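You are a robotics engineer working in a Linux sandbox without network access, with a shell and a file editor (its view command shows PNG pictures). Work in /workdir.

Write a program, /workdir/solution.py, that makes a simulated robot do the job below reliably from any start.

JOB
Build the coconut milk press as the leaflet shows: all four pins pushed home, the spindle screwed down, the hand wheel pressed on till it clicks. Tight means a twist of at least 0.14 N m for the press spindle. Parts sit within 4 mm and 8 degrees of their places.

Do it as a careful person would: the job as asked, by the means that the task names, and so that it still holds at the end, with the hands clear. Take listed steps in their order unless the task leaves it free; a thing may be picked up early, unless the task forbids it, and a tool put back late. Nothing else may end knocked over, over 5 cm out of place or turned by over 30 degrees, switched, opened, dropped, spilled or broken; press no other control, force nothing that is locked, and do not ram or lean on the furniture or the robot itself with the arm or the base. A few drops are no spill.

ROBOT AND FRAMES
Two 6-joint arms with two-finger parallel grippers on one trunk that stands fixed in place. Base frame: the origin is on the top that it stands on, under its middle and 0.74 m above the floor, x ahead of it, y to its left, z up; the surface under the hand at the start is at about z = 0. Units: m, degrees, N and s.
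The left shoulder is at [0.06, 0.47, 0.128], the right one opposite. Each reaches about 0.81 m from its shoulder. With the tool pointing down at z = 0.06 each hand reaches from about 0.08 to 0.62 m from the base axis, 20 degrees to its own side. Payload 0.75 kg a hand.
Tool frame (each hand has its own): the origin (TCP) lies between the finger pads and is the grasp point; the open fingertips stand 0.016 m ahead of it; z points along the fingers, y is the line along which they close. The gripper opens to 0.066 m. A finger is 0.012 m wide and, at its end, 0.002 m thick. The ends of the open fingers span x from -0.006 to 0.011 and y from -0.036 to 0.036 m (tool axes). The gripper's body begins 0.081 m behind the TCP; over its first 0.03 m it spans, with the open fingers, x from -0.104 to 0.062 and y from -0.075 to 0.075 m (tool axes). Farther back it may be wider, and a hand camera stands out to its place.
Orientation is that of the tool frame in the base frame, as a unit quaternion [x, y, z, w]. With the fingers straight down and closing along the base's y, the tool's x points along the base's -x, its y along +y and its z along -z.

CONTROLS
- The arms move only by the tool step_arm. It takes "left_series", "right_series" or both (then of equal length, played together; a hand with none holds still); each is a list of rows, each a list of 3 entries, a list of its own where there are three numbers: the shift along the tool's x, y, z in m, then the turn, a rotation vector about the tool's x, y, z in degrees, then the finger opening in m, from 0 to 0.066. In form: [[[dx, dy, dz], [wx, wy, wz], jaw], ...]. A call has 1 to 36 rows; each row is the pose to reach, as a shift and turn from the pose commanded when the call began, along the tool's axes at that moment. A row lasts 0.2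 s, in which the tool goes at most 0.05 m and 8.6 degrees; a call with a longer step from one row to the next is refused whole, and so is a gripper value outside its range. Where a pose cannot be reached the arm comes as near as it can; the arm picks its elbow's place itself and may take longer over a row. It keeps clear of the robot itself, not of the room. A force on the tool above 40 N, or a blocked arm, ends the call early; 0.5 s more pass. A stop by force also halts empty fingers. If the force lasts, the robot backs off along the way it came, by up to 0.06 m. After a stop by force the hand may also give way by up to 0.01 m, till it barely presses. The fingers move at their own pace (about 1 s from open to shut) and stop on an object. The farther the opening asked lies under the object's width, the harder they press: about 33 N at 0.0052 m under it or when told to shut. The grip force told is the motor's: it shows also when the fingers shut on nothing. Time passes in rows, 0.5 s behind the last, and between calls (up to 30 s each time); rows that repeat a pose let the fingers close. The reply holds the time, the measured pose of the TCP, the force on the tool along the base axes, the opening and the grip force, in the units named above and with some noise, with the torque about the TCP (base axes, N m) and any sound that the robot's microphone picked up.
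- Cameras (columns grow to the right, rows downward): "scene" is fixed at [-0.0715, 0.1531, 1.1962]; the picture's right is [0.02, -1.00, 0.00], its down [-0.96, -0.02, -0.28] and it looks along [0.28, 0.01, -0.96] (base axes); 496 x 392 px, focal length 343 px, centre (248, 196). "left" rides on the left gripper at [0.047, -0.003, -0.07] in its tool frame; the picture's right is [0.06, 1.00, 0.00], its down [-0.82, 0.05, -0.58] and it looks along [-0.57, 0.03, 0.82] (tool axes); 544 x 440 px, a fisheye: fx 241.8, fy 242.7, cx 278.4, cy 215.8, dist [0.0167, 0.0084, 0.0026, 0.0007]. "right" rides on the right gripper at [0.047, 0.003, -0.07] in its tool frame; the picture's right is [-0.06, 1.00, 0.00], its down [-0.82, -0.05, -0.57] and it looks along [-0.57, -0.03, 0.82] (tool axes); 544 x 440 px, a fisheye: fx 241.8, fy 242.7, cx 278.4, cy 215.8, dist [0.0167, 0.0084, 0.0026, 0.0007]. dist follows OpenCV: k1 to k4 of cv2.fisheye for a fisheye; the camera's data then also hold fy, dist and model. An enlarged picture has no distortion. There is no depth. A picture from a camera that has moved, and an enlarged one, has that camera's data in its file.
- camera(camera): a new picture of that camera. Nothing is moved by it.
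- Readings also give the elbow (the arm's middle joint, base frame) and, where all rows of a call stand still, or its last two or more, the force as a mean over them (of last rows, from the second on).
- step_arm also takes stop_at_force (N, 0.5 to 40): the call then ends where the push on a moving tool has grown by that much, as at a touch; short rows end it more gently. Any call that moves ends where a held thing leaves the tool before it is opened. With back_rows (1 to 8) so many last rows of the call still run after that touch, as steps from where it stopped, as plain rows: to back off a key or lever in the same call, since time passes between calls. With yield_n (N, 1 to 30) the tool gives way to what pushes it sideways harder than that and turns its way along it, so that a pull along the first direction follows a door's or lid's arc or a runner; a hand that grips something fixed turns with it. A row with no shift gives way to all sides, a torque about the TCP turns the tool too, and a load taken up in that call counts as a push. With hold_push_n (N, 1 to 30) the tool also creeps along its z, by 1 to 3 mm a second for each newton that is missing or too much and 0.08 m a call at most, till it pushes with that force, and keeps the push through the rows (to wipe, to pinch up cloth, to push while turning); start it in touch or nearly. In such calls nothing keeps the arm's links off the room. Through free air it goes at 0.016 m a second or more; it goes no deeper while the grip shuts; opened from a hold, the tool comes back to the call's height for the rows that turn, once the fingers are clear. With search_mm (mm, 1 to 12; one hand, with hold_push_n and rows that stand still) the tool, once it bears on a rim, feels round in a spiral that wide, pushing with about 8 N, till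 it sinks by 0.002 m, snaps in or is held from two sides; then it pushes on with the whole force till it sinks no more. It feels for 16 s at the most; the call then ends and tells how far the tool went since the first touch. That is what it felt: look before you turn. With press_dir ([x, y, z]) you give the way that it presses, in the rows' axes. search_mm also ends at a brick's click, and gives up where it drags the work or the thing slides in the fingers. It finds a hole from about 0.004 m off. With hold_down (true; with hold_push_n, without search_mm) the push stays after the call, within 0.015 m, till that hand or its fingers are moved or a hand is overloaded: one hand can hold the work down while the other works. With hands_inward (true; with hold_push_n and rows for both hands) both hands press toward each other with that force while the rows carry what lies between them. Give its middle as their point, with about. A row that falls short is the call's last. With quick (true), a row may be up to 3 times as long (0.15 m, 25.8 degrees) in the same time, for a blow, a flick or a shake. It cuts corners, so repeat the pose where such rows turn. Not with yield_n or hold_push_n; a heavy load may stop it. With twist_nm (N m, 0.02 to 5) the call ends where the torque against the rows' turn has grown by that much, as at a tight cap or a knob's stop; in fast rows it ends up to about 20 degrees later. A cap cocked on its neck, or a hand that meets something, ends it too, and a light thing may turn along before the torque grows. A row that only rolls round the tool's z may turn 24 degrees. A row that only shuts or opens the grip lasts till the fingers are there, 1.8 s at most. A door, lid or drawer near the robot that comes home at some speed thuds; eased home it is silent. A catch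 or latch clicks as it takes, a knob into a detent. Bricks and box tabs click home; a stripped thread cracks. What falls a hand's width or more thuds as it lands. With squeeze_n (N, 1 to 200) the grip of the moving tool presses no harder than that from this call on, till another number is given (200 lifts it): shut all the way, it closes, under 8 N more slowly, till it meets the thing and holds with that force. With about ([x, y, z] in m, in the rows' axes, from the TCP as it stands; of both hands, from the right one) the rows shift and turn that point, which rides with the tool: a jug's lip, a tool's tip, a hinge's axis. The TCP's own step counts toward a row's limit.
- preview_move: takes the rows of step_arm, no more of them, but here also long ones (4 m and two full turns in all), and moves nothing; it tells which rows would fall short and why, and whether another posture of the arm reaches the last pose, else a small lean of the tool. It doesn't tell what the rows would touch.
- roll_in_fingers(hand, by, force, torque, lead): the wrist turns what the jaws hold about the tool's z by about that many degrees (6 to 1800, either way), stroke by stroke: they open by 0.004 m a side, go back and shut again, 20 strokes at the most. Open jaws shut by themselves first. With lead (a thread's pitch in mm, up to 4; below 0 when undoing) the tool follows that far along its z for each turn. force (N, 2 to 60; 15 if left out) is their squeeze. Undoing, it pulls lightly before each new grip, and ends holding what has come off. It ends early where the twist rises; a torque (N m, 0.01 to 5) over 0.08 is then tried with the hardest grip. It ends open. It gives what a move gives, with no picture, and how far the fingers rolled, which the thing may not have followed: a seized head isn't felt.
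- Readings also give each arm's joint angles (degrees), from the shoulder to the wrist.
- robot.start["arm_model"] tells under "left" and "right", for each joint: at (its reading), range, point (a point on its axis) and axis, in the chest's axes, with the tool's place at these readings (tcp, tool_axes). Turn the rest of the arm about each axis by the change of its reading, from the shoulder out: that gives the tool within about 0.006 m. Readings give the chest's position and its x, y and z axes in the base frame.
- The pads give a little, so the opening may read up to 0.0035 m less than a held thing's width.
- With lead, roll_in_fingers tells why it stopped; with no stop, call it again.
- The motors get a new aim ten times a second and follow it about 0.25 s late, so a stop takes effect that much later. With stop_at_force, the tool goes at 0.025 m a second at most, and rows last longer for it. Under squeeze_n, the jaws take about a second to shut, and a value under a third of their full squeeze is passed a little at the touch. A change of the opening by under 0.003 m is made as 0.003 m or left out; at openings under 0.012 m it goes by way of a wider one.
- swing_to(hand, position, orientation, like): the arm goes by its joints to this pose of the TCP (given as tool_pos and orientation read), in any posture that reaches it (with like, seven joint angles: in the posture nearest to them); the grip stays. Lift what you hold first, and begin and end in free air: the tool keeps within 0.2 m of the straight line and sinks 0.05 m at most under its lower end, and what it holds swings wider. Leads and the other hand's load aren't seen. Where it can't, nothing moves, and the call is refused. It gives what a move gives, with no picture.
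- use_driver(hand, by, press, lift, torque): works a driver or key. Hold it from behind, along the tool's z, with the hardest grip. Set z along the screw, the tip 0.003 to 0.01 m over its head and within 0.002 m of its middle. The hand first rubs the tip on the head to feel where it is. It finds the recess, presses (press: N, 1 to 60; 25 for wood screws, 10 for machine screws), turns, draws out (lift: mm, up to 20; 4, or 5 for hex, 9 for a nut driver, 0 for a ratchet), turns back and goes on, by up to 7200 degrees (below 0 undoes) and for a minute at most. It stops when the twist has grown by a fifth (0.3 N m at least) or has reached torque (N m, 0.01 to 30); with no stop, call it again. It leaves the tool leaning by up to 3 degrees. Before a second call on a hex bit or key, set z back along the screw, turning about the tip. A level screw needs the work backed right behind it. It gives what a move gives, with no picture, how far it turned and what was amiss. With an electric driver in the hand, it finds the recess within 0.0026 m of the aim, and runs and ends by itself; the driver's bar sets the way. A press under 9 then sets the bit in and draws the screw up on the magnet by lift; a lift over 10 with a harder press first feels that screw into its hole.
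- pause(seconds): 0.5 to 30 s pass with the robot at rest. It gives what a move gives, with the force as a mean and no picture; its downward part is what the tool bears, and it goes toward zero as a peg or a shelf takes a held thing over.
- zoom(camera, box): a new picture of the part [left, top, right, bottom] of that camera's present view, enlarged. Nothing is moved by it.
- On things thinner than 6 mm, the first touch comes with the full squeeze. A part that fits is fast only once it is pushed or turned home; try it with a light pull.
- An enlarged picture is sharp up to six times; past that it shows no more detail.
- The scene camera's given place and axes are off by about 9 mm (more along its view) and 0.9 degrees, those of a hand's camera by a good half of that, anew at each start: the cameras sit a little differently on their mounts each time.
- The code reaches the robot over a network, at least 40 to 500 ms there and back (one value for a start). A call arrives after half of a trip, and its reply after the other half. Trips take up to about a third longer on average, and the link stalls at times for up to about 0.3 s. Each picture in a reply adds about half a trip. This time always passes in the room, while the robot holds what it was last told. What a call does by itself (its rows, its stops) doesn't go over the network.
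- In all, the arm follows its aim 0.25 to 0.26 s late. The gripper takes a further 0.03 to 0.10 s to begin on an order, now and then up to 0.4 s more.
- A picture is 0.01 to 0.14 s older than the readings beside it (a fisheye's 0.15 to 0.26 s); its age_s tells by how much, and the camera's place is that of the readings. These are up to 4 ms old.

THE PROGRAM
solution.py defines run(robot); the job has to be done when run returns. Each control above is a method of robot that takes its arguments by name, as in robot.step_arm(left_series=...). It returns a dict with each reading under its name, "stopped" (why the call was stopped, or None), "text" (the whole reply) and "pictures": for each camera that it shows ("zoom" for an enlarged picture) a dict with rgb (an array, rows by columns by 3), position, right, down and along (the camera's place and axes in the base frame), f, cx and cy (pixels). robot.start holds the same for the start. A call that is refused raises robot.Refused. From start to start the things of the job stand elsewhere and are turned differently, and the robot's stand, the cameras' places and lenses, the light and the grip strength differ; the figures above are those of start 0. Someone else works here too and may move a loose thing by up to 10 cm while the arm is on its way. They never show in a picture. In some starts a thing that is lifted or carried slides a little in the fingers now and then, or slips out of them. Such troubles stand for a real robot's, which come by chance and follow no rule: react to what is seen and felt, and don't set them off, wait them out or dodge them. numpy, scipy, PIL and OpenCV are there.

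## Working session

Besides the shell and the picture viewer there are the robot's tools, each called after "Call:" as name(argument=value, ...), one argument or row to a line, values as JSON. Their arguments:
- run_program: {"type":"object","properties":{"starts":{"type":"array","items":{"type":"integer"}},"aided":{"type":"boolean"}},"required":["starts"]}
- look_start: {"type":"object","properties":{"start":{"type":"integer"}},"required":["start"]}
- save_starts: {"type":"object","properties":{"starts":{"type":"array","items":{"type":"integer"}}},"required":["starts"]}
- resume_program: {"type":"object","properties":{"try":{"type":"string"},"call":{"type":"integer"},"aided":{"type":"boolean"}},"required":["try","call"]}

Start 0 reads:
clock: 0.0
left_tool_pos: [0.2827, 0.3089, 0.3304]
left_orientation: [0.0, 1.0, 0.002, -0.002]
left_wrist_force: [0.3, 0.1, 0.1]
left_wrist_torque: [0.01, 0.0, 0.01]
left_width: 0.066
left_grasp_force: 0.0
left_joint angles: [35.9, -12.7, 0.0, 84.0, 0.0, 109.1, 35.8]
left_elbow: [0.0541, 0.4749, 0.4339]
right_tool_pos: [0.3957, -0.4701, 0.2043]
right_orientation: [0.001, 1.0, -0.002, -0.005]
right_wrist_force: [0.4, 0.2, 0.5]
right_wrist_torque: [0.05, 0.02, 0.02]
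right_width: 0.066
right_grasp_force: 0.1
right_joint angles: [0.1, -3.9, 0.0, 99.1, -0.2, 85.5, 0.1]
right_elbow: [0.0991, -0.47, 0.4309]
chest position: [-0.0002, -0.0001, 0.1281]
chest axes: [[1.0, 0.0, 0.0], [0.0, 1.0, 0.0], [0.0, 0.0, 1.0]]
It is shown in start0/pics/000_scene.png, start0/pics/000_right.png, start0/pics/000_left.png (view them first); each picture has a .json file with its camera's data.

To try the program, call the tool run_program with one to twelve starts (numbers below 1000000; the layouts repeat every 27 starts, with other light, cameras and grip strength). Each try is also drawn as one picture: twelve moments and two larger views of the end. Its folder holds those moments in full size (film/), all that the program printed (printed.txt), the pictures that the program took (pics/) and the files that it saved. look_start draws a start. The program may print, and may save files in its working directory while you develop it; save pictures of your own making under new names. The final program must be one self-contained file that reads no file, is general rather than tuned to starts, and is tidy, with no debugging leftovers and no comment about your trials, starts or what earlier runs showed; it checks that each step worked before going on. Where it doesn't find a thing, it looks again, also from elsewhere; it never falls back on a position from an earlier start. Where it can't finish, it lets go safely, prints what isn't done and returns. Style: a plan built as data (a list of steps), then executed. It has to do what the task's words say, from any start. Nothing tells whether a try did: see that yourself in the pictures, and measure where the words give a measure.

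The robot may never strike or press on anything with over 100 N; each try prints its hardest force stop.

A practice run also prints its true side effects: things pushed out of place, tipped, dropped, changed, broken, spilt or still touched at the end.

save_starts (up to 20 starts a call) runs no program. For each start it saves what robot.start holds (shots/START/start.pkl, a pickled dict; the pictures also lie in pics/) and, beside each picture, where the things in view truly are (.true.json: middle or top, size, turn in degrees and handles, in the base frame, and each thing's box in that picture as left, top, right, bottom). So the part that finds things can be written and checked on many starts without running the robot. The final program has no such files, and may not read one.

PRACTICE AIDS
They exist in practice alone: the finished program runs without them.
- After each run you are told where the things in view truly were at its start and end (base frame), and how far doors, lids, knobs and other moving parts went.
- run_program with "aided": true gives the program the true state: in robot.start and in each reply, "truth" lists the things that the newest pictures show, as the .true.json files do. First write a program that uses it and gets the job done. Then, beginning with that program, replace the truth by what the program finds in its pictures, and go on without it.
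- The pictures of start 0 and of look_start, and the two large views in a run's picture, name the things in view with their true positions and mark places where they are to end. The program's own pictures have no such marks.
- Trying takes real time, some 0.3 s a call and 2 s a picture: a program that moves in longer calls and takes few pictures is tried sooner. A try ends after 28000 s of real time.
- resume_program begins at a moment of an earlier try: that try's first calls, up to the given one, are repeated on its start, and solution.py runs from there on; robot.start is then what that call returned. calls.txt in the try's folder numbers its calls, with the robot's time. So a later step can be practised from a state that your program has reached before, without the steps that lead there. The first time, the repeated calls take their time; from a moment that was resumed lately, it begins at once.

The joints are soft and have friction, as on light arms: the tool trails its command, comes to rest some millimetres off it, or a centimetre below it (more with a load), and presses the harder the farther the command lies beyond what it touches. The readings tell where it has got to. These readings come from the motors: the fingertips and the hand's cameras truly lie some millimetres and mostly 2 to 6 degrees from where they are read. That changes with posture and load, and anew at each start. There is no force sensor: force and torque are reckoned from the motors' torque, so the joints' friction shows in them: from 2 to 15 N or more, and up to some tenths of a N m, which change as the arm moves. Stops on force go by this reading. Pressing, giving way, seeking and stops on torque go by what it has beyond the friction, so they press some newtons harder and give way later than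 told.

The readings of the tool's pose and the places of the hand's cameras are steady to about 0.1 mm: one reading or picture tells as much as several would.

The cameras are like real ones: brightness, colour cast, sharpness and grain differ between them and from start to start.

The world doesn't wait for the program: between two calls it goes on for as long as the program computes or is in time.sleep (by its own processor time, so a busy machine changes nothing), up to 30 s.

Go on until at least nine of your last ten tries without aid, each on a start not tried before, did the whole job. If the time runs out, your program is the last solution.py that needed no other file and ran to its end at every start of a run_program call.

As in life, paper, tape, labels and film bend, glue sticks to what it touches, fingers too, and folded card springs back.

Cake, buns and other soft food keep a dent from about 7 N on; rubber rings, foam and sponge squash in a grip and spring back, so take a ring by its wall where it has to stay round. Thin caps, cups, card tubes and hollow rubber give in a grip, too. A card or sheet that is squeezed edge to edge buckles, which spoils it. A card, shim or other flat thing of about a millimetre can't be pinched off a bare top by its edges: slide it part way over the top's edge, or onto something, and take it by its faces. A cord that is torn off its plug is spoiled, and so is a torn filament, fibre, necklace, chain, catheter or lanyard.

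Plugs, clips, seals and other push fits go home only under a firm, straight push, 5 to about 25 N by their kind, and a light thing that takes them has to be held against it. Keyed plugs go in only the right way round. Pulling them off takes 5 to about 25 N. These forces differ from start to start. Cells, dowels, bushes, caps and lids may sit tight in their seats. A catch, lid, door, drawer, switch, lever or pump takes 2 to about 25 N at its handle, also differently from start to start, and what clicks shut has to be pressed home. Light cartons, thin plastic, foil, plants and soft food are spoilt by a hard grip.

```bash
cd /workdir; ls -laR . | head -50; cat start0/pics/*.json; nproc; free -g; python3 -V
```

```text
.:
total 16
drwxr-xr-x  4 agent agent 4096 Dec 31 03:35 .
drwxr-xr-x 22 root  root  4096 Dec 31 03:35 ..
drwxr-xr-x  2 agent agent 4096 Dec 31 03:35 pics
drwxr-xr-x  3 agent agent 4096 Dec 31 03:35 start0

./pics:
total 8
drwxr-xr-x 2 agent agent 4096 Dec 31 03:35 .
drwxr-xr-x 4 agent agent 4096 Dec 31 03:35 ..

./start0:
total 12
drwxr-xr-x 3 agent agent 4096 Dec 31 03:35 .
drwxr-xr-x 4 agent agent 4096 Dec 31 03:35 ..
drwxr-xr-x 2 agent agent 4096 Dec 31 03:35 pics

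./start0/pics:
total 1004
drwxr-xr-x 2 agent agent   4096 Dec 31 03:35 .
drwxr-xr-x 3 agent agent   4096 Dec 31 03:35 ..
-rw-r--r-- 1 agent agent    273 Jan  1  1970 000_left.json
-rw-r--r-- 1 agent agent 383616 Jan  1  1970 000_left.png
-rw-r--r-- 1 agent agent    273 Jan  1  1970 000_right.json
-rw-r--r-- 1 agent agent 316765 Jan  1  1970 000_right.png
-rw-r--r-- 1 agent agent    197 Jan  1  1970 000_scene.json
-rw-r--r-- 1 agent agent 302299 Jan  1  1970 000_scene.png
{"position": [0.2356, 0.3051, 0.4009], "right": [-0.0598, 0.9982, 0.0023], "down": [0.8198, 0.0478, 0.5707], "along": [0.5696, 0.0361, -0.8211], "f": 241.8, "cx": 278.4, "cy": 215.8, "fy": 242.7, "dist": [0.0167, 0.0084, 0.0026, 0.0007], "model": "fisheye", "age_s": 0.174}{"position": [0.3492, -0.468, 0.2745], "right": [0.061, 0.9981, -0.0051], "down": [0.823, -0.0473, 0.5661], "along": [0.5648, -0.0388, -0.8243], "f": 241.8, "cx": 278.4, "cy": 215.8, "fy": 242.7, "dist": [0.0167, 0.0084, 0.0026, 0.0007], "model": "fisheye", "age_s": 0.203}{"position": [-0.0715, 0.1531, 1.1962], "right": [0.0227, -0.9997, 0.0], "down": [-0.96, -0.0218, -0.2793], "along": [0.2792, 0.0063, -0.9602], "f": 342.7, "cx": 248.0, "cy": 196.0, "age_s": 0.099}2
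               total        used        free      shared  buff/cache   available
Mem:               3           0           3           0           0           3
Swap:              0           0           0
Python 3.13.15
```

View /workdir/start0/pics/000_scene.png

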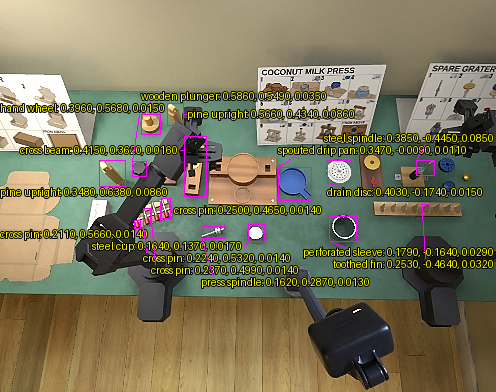

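View /workdir/start0/pics/000_right.png

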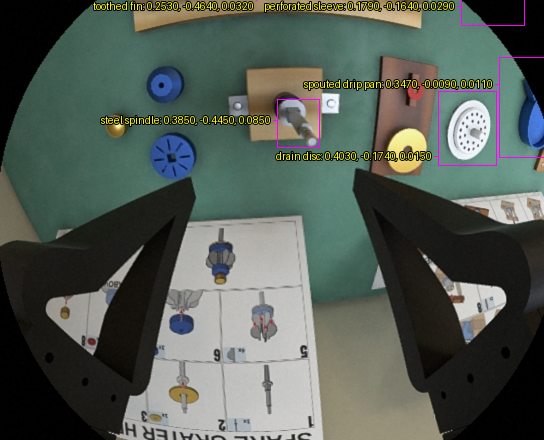

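View /workdir/start0/pics/000_left.png

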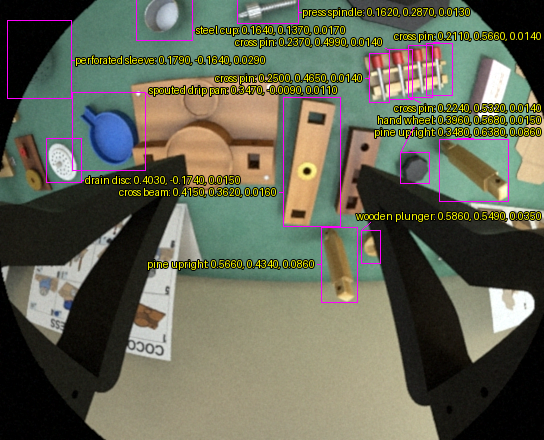

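Call:
save_starts(
  starts=[0,1,2,3,4,5,6,7,8,9,10,11,12,13,14,15,16,17,18,19],
)

```text
shots/0: start.pkl, pics/000_scene.true.json, pics/000_right.true.json, pics/000_left.true.json
shots/1: start.pkl, pics/000_scene.true.json, pics/000_right.true.json, pics/000_left.true.json
shots/2: start.pkl, pics/000_scene.true.json, pics/000_right.true.json, pics/000_left.true.json
shots/3: start.pkl, pics/000_scene.true.json, pics/000_right.true.json, pics/000_left.true.json
shots/4: start.pkl, pics/000_scene.true.json, pics/000_right.true.json, pics/000_left.true.json
shots/5: start.pkl, pics/000_scene.true.json, pics/000_right.true.json, pics/000_left.true.json
shots/6: start.pkl, pics/000_scene.true.json, pics/000_right.true.json, pics/000_left.true.json
shots/7: start.pkl, pics/000_scene.true.json, pics/000_right.true.json, pics/000_left.true.json
shots/8: start.pkl, pics/000_scene.true.json, pics/000_right.true.json, pics/000_left.true.json
shots/9: start.pkl, pics/000_scene.true.json, pics/000_right.true.json, pics/000_left.true.json
shots/10: start.pkl, pics/000_scene.true.json, pics/000_right.true.json, pics/000_left.true.json
shots/11: start.pkl, pics/000_scene.true.json, pics/000_right.true.json, pics/000_left.true.json
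shots/12: start.pkl, pics/000_scene.true.json, pics/000_right.true.json, pics/000_left.true.json
shots/13: start.pkl, pics/000_scene.true.json, pics/000_right.true.json, pics/000_left.true.json
shots/14: start.pkl, pics/000_scene.true.json, pics/000_right.true.json, pics/000_left.true.json
shots/15: start.pkl, pics/000_scene.true.json, pics/000_right.true.json, pics/000_left.true.json
shots/16: start.pkl, pics/000_scene.true.json, pics/000_right.true.json, pics/000_left.true.json
shots/17: start.pkl, pics/000_scene.true.json, pics/000_right.true.json, pics/000_left.true.json
shots/18: start.pkl, pics/000_scene.true.json, pics/000_right.true.json, pics/000_left.true.json
shots/19: start.pkl, pics/000_scene.true.json, pics/000_right.true.json, pics/000_left.true.json
```

```bash
cd /workdir; ls shots shots/0 shots/0/*; python3 -c "
import pickle
d=pickle.load(open('shots/0/start.pkl','rb'))
for k,v in d.items():
    if k=='pictures':
        for c,p in v.items(): print(c,{a:(b if a!='rgb' else b.shape) for a,b in p.items()})
    else: print(k,v)
"; cat shots/0/pics/*scene*.true.json; pip list 2>/dev/null
```

```text
shots/0/start.pkl

shots:
0
1
10
11
12
13
14
15
16
17
18
19
2
3
4
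5
6
7
8
9

shots/0:
pics
start.pkl

shots/0/pics:
000_left.json
000_left.png
000_left.true.json
000_right.json
000_right.png
000_right.true.json
000_scene.json
000_scene.png
000_scene.true.json
stopped None
text clock: 0.0
left_tool_pos: [0.2827, 0.3089, 0.3304]
left_orientation: [0.0, 1.0, 0.002, -0.002]
left_wrist_force: [0.3, 0.1, 0.1]
left_wrist_torque: [0.01, 0.0, 0.01]
left_width: 0.066
left_grasp_force: 0.0
left_joint angles: [35.9, -12.7, 0.0, 84.0, 0.0, 109.1, 35.8]
left_elbow: [0.0541, 0.4749, 0.4339]
right_tool_pos: [0.3957, -0.4701, 0.2043]
right_orientation: [0.001, 1.0, -0.002, -0.005]
right_wrist_force: [0.4, 0.2, 0.5]
right_wrist_torque: [0.05, 0.02, 0.02]
right_width: 0.066
right_grasp_force: 0.1
right_joint angles: [0.1, -3.9, 0.0, 99.1, -0.2, 85.5, 0.1]
right_elbow: [0.0991, -0.47, 0.4309]
chest position: [-0.0002, -0.0001, 0.1281]
chest axes: [[1.0, 0.0, 0.0], [0.0, 1.0, 0.0], [0.0, 0.0, 1.0]]
clock 0.0
left_tool_pos [0.2827, 0.3089, 0.3304]
left_orientation [0.0, 1.0, 0.002, -0.002]
left_wrist_force [0.3, 0.1, 0.1]
left_wrist_torque [0.01, 0.0, 0.01]
left_width 0.066
left_grasp_force 0.0
left_joint angles [35.9, -12.7, 0.0, 84.0, 0.0, 109.1, 35.8]
left_elbow [0.0541, 0.4749, 0.4339]
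right_tool_pos [0.3957, -0.4701, 0.2043]
right_orientation [0.001, 1.0, -0.002, -0.005]
right_wrist_force [0.4, 0.2, 0.5]
right_wrist_torque [0.05, 0.02, 0.02]
right_width 0.066
right_grasp_force 0.1
right_joint angles [0.1, -3.9, 0.0, 99.1, -0.2, 85.5, 0.1]
right_elbow [0.0991, -0.47, 0.4309]
chest position [-0.0002, -0.0001, 0.1281]
chest axes [[1.0, 0.0, 0.0], [0.0, 1.0, 0.0], [0.0, 0.0, 1.0]]
scene {'position': array([-0.0715,  0.1531,  1.1962]), 'right': array([ 0.0227, -0.9997,  0.    ]), 'down': array([-0.96  , -0.0218, -0.2793]), 'along': array([ 0.2792,  0.0063, -0.9602]), 'f': 342.7, 'cx': 248.0, 'cy': 196.0, 'age_s': 0.099, 'rgb': (392, 496, 3)}
right {'position': array([ 0.3492, -0.468 ,  0.2745]), 'right': array([ 0.061 ,  0.9981, -0.0051]), 'down': array([ 0.823 , -0.0473,  0.5661]), 'along': array([ 0.5648, -0.0388, -0.8243]), 'f': 241.8, 'cx': 278.4, 'cy': 215.8, 'fy': 242.7, 'dist': array([0.0167, 0.0084, 0.0026, 0.0007]), 'model': 'fisheye', 'age_s': 0.203, 'rgb': (440, 544, 3)}
left {'position': array([0.2356, 0.3051, 0.4009]), 'right': array([-0.0598,  0.9982,  0.0023]), 'down': array([0.8198, 0.0478, 0.5707]), 'along': array([ 0.5696,  0.0361, -0.8211]), 'f': 241.8, 'cx': 278.4, 'cy': 215.8, 'fy': 242.7, 'dist': array([0.0167, 0.0084, 0.0026, 0.0007]), 'model': 'fisheye', 'age_s': 0.174, 'rgb': (440, 544, 3)}
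arm_model {'left': {'at': [35.9, -12.7, 0.0, 83.97, 0.0, 109.1, 35.83], 'range': [[-175.0, 175.0], [-104.0, 70.0], [0.0, 0.0], [2.0, 178.0], [-175.0, 175.0], [-105.0, 126.0], [-175.0, 175.0]], 'point': [[0.06, 0.47, -0.048], [0.06, 0.47, 0.0], [0.06, 0.47, 0.0], [0.0536, 0.4746, 0.3058], [0.2071, 0.3636, 0.37], [0.2838, 0.308, 0.4021], [0.2832, 0.3084, 0.2974]], 'axis': [[0.0, 0.0, -1.0], [0.5863, 0.8101, 0.0], [0.0, 0.0, 0.0], [0.5863, 0.8101, 0.0], [-0.7672, 0.5553, -0.3211], [0.5863, 0.8101, 0.0], [0.0052, -0.0038, 1.0]], 'slides': [False, False, False, False, False, False, False], 'tcp': [0.2828, 0.3088, 0.2024], 'tool_axes': [[-1.0, 0.0003, 0.0044], [0.0003, 1.0, 0.0038], [-0.0044, 0.0038, -1.0]]}, 'right': {'at': [0.08, -3.88, 0.0, 99.08, -0.17, 85.45, 0.15], 'range': [[-175.0, 175.0], [-104.0, 70.0], [0.0, 0.0], [2.0, 178.0], [-175.0, 175.0], [-105.0, 126.0], [-175.0, 175.0]], 'point': [[0.06, -0.47, -0.048], [0.06, -0.47, 0.0], [0.06, -0.47, 0.0], [0.0991, -0.4699, 0.3034], [0.2983, -0.4697, 0.2852], [0.3979, -0.4695, 0.2762], [0.3967, -0.4698, 0.1714]], 'axis': [[0.0, 0.0, 1.0], [-0.0014, 1.0, 0.0], [0.0, 0.0, 0.0], [-0.0014, 1.0, 0.0], [0.9959, 0.0014, -0.0907], [-0.0016, 1.0, -0.0029], [-0.0115, -0.0029, -0.9999]], 'slides': [False, False, False, False, False, False, False], 'tcp': [0.3957, -0.4701, 0.0764], 'tool_axes': [[-0.9999, 0.0018, 0.0107], [0.0017, 1.0, -0.0029], [-0.0107, -0.0029, -0.9999]]}}
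{"time_s": 0.0, "things": [{"name": "steel cup", "centre": [0.164, 0.137, 0.017], "size": [0.054, 0.053, 0.034], "yaw": 15.0, "tilt": 0, "foot_top_z": [0.0, 0.034], "box": [248, 224, 264, 241]}, {"name": "spouted drip pan", "centre": [0.347, -0.009, 0.011], "size": [0.104, 0.136, 0.022], "yaw": -46.0, "tilt": 0, "foot_top_z": [0.0, 0.022], "box": [278, 167, 311, 200]}, {"name": "drain disc", "centre": [0.403, -0.174, 0.015], "size": [0.091, 0.091, 0.03], "yaw": 22.0, "tilt": 0, "foot_top_z": [0.0, 0.03], "box": [327, 160, 351, 183]}, {"name": "perforated sleeve", "centre": [0.179, -0.164, 0.029], "size": [0.079, 0.079, 0.058], "yaw": -28.0, "tilt": 0, "foot_top_z": [0.0, 0.058], "box": [329, 216, 356, 241]}, {"name": "wooden plunger", "centre": [0.586, 0.549, 0.035], "size": [0.07, 0.07, 0.07], "yaw": 103.0, "tilt": 0, "foot_top_z": [0.0, 0.07], "box": [141, 114, 160, 134]}, {"name": "pine upright", "centre": [0.566, 0.434, 0.086], "size": [0.03, 0.026, 0.172], "yaw": -36.0, "tilt": 0, "foot_top_z": [0.0, 0.172], "box": [167, 103, 183, 125]}, {"name": "pine upright", "centre": [0.348, 0.638, 0.086], "size": [0.03, 0.026, 0.172], "yaw": 127.0, "tilt": 0, "foot_top_z": [0.0, 0.172], "box": [99, 160, 125, 186]}, {"name": "cross beam", "centre": [0.415, 0.362, 0.016], "size": [0.23, 0.05, 0.032], "yaw": -4.0, "tilt": 0, "foot_top_z": [0.0, 0.032], "box": [184, 136, 206, 196]}, {"name": "cross pin", "centre": [0.211, 0.566, 0.014], "size": [0.018, 0.018, 0.076], "yaw": -69.0, "tilt": 90, "foot_top_z": [0.005, 0.023], "box": [134, 220, 140, 228]}, {"name": "cross pin", "centre": [0.224, 0.532, 0.014], "size": [0.018, 0.018, 0.076], "yaw": -69.0, "tilt": 90, "foot_top_z": [0.005, 0.023], "box": [143, 208, 150, 225]}, {"name": "cross pin", "centre": [0.237, 0.499, 0.014], "size":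 [0.018, 0.018, 0.076], "yaw": -69.0, "tilt": 90, "foot_top_z": [0.005, 0.023], "box": [151, 201, 160, 221]}, {"name": "cross pin", "centre": [0.25, 0.465, 0.014], "size": [0.018, 0.018, 0.076], "yaw": -69.0, "tilt": 90, "foot_top_z": [0.005, 0.023], "box": [161, 198, 170, 218]}, {"name": "press spindle", "centre": [0.162, 0.287, 0.013], "size": [0.03, 0.03, 0.086], "yaw": 162.0, "tilt": 81, "foot_top_z": [-0.011, 0.036], "box": [201, 226, 225, 238]}, {"name": "hand wheel", "centre": [0.396, 0.568, 0.015], "size": [0.056, 0.056, 0.03], "yaw": -165.0, "tilt": 0, "foot_top_z": [0.0, 0.03], "box": [132, 161, 146, 176]}, {"name": "steel spindle", "centre": [0.385, -0.445, 0.085], "size": [0.024, 0.024, 0.146], "yaw": -90.0, "tilt": 0, "foot_top_z": [0.012, 0.158], "box": [416, 160, 434, 175]}, {"name": "toothed fin", "centre": [0.253, -0.464, 0.032], "size": [0.026, 0.002, 0.056], "yaw": 180.0, "tilt": 0, "foot_top_z": [0.004, 0.06], "box": [422, 204, 429, 213]}]}
```

```bash
cd /workdir; cat > solution.py <<'E'
def run(robot):
    for box in ([250,60,370,150],[255,70,315,115],[305,70,365,115],[255,105,315,150],[305,105,365,150],[180,130,300,220],[200,145,280,210],[90,95,210,190],[120,185,280,255],[270,145,370,250]):
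        r=robot.zoom(camera="scene",box=box)
        p=r["pictures"]["zoom"]
        print({k:(v if k!='rgb' else v.shape) for k,v in p.items()})
        print(r["text"])
E
python3 -c "
import cv2,scipy,numpy;print(cv2.__version__,scipy.__version__,numpy.__version__)"; python3 -m pip list 2>/dev/null; which gcc g++ cc clang
```

```text
4.12.0 1.16.1 2.3.5which: no gcc in (/usr/local/sbin:/usr/local/bin:/usr/sbin:/usr/bin:/sbin:/bin)
which: no g++ in (/usr/local/sbin:/usr/local/bin:/usr/sbin:/usr/bin:/sbin:/bin)
which: no cc in (/usr/local/sbin:/usr/local/bin:/usr/sbin:/usr/bin:/sbin:/bin)
which: no clang in (/usr/local/sbin:/usr/local/bin:/usr/sbin:/usr/bin:/sbin:/bin)
```

Call:
run_program(
  starts=[0],
)

```text
start 0: the program ran to its end; ended at 2 s after 10 calls; force stops 0; side effects: none; picture: runs/002_start0/film.png
truly, at the start (base frame, m): steel cup middle [0.164, 0.137, 0.017], turned 15.0 degrees; spouted drip pan middle [0.347, -0.009, 0.011], turned -46.0 degrees; drain disc middle [0.403, -0.174, 0.015], turned 22.0 degrees; perforated sleeve middle [0.179, -0.164, 0.029], turned -28.0 degrees; wooden plunger middle [0.586, 0.549, 0.035], turned 103.0 degrees; pine upright middle [0.566, 0.434, 0.086], turned -36.0 degrees; pine upright middle [0.348, 0.638, 0.086], turned 127.0 degrees; cross beam middle [0.415, 0.362, 0.016], turned -4.0 degrees; cross pin middle [0.211, 0.566, 0.014], turned -69.0 degrees; cross pin middle [0.224, 0.532, 0.014], turned -69.0 degrees; cross pin middle [0.237, 0.499, 0.014], turned -69.0 degrees; cross pin middle [0.25, 0.465, 0.014], turned -69.0 degrees; press spindle middle [0.162, 0.287, 0.013], turned 162.0 degrees; hand wheel middle [0.396, 0.568, 0.015], turned -165.0 degrees;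 steel spindle middle [0.385, -0.445, 0.085], turned -90.0 degrees; toothed fin middle [0.253, -0.464, 0.032], turned 180.0 degrees
truly, at the end (base frame, m): steel cup middle [0.164, 0.137, 0.017], turned 15.0 degrees; spouted drip pan middle [0.347, -0.009, 0.011], turned -46.0 degrees; drain disc middle [0.403, -0.174, 0.015], turned 22.0 degrees; perforated sleeve middle [0.179, -0.164, 0.029], turned -28.0 degrees; wooden plunger middle [0.586, 0.549, 0.035], turned 103.0 degrees; pine upright middle [0.566, 0.434, 0.086], turned -36.0 degrees; pine upright middle [0.348, 0.638, 0.086], turned 127.0 degrees; cross beam middle [0.415, 0.362, 0.016], turned -4.0 degrees; cross pin middle [0.211, 0.566, 0.014], turned -69.0 degrees; cross pin middle [0.224, 0.532, 0.014], turned -69.0 degrees; cross pin middle [0.237, 0.499, 0.014], turned -69.0 degrees; cross pin middle [0.25, 0.465, 0.014], turned -69.0 degrees; press spindle middle [0.162, 0.287, 0.013], turned 162.0 degrees; hand wheel middle [0.396, 0.568, 0.015], turned -165.0 degrees; steel spindle middle [0.385, -0.445, 0.085], turned -90.0 degrees; toothed fin middle [0.253, -0.464, 0.032], turned 180.0 degrees
 3)}
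8.27 times; it has an f, cx and cy of its own
{'position': array([-0.0715,  0.1531,  1.1962]), 'right': array([ 0.0227, -0.9997,  0.    ]), 'down': array([-0.96  , -0.0218, -0.2793]), 'along': array([ 0.2792,  0.0063, -0.9602]), 'f': 2832.9, 'cx': -471.2, 'cy': 1051.6, 'age_s': 0.101, 'rgb': (392, 496, 3)}
8.27 times; it has an f, cx and cy of its own
{'position': array([-0.0715,  0.1531,  1.1962]), 'right': array([ 0.0227, -0.9997,  0.    ]), 'down': array([-0.96  , -0.0218, -0.2793]), 'along': array([ 0.2792,  0.0063, -0.9602]), 'f': 2832.9, 'cx': -57.9, 'cy': 762.3, 'age_s': 0.104, 'rgb': (392, 496, 3)}
8.27 times; it has an f, cx and cy of its own
{'position': array([-0.0715,  0.1531,  1.1962]), 'right': array([ 0.0227, -0.9997,  0.    ]), 'down': array([-0.96  , -0.0218, -0.2793]), 'along': array([ 0.2792,  0.0063, -0.9602]), 'f': 2832.9, 'cx': -471.2, 'cy': 762.3, 'age_s': 0.097, 'rgb': (392, 496, 3)}
8.27 times; it has an f, cx and cy of its own
{'position': array([-0.0715,  0.1531,  1.1962]), 'right': array([ 0.0227, -0.9997,  0.    ]), 'down': array([-0.96  , -0.0218, -0.2793]), 'along': array([ 0.2792,  0.0063, -0.9602]), 'f': 1416.4, 'cx': 281.1, 'cy': 282.8, 'age_s': 0.1, 'rgb': (392, 496, 3)}
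4.13 times; it has an f, cx and cy of its own
{'position': array([-0.0715,  0.1531,  1.1962]), 'right': array([ 0.0227, -0.9997,  0.    ]), 'down': array([-0.96  , -0.0218, -0.2793]), 'along': array([ 0.2792,  0.0063, -0.9602]), 'f': 2066.7, 'cx': 296.2, 'cy': 307.6, 'age_s': 0.116, 'rgb': (392, 496, 3)}
6.03 times; it has an f, cx and cy of its own
{'position': array([-0.0715,  0.1531,  1.1962]), 'right': array([ 0.0227, -0.9997,  0.    ]), 'down': array([-0.96  , -0.0218, -0.2793]), 'along': array([ 0.2792,  0.0063, -0.9602]), 'f': 1414.0, 'cx': 652.4, 'cy': 416.8, 'age_s': 0.109, 'rgb': (392, 496, 3)}
4.13 times; it has an f, cx and cy of its own
{'position': array([-0.0715,  0.1531,  1.1962]), 'right': array([ 0.0227, -0.9997,  0.    ]), 'down': array([-0.96  , -0.0218, -0.2793]), 'along': array([ 0.2792,  0.0063, -0.9602]), 'f': 1062.3, 'cx': 396.8, 'cy': 121.6, 'age_s': 0.115, 'rgb': (392, 496, 3)}
3.10 times; it has an f, cx and cy of its own
{'position': array([-0.0715,  0.1531,  1.1962]), 'right': array([ 0.0227, -0.9997,  0.    ]), 'down': array([-0.96  , -0.0218, -0.2793]), 'along': array([ 0.2792,  0.0063, -0.9602]), 'f': 1279.4, 'cx': -20.8, 'cy': 190.4, 'age_s': 0.108, 'rgb': (392, 496, 3)}
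3.73 times; it has an f, cx and cy of its own
```

```bash
cd /workdir; ls -R runs/002_start0; cat runs/002_start0/calls.txt; python3 -c "
import cv2,numpy as np,glob
f=sorted(glob.glob('runs/002_start0/pics/*zoom*.png'));print(f)
im=[cv2.imread(x) for x in f]
cv2.imwrite('/tmp/a.png',cv2.resize(np.vstack([np.hstack(im[1:3]),np.hstack(im[3:5])]),None,fx=1.6,fy=1.6,interpolation=cv2.INTER_CUBIC))
cv2.imwrite('/tmp/b.png',np.vstack([np.hstack([im[0],im[5],im[6]]),np.hstack(im[7:10])]))
"
```

```text
runs/002_start0:
calls.txt
film
film.png
pics
printed.txt
solution.py

runs/002_start0/film:
00_0s.png
01_0s.png
02_0s.png
03_0s.png
04_0s.png
05_0s.png
06_2s.png
07_2s.png
08_2s.png
09_2s.png
10_2s.png
11_2s.png

runs/002_start0/pics:
000_left.json
000_left.png
000_right.json
000_right.png
000_scene.json
000_scene.png
001_zoom.json
001_zoom.png
002_zoom.json
002_zoom.png
003_zoom.json
003_zoom.png
004_zoom.json
004_zoom.png
005_zoom.json
005_zoom.png
006_zoom.json
006_zoom.png
007_zoom.json
007_zoom.png
008_zoom.json
008_zoom.png
009_zoom.json
009_zoom.png
010_zoom.json
010_zoom.png
1 0.1 s zoom
2 0.2 s zoom
3 0.4 s zoom
4 0.5 s zoom
5 0.7 s zoom
6 0.9 s zoom
7 1.0 s zoom
8 1.2 s zoom
9 1.3 s zoom
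10 1.5 s zoom
['runs/002_start0/pics/001_zoom.png', 'runs/002_start0/pics/002_zoom.png', 'runs/002_start0/pics/003_zoom.png', 'runs/002_start0/pics/004_zoom.png', 'runs/002_start0/pics/005_zoom.png', 'runs/002_start0/pics/006_zoom.png', 'runs/002_start0/pics/007_zoom.png', 'runs/002_start0/pics/008_zoom.png', 'runs/002_start0/pics/009_zoom.png', 'runs/002_start0/pics/010_zoom.png']
```

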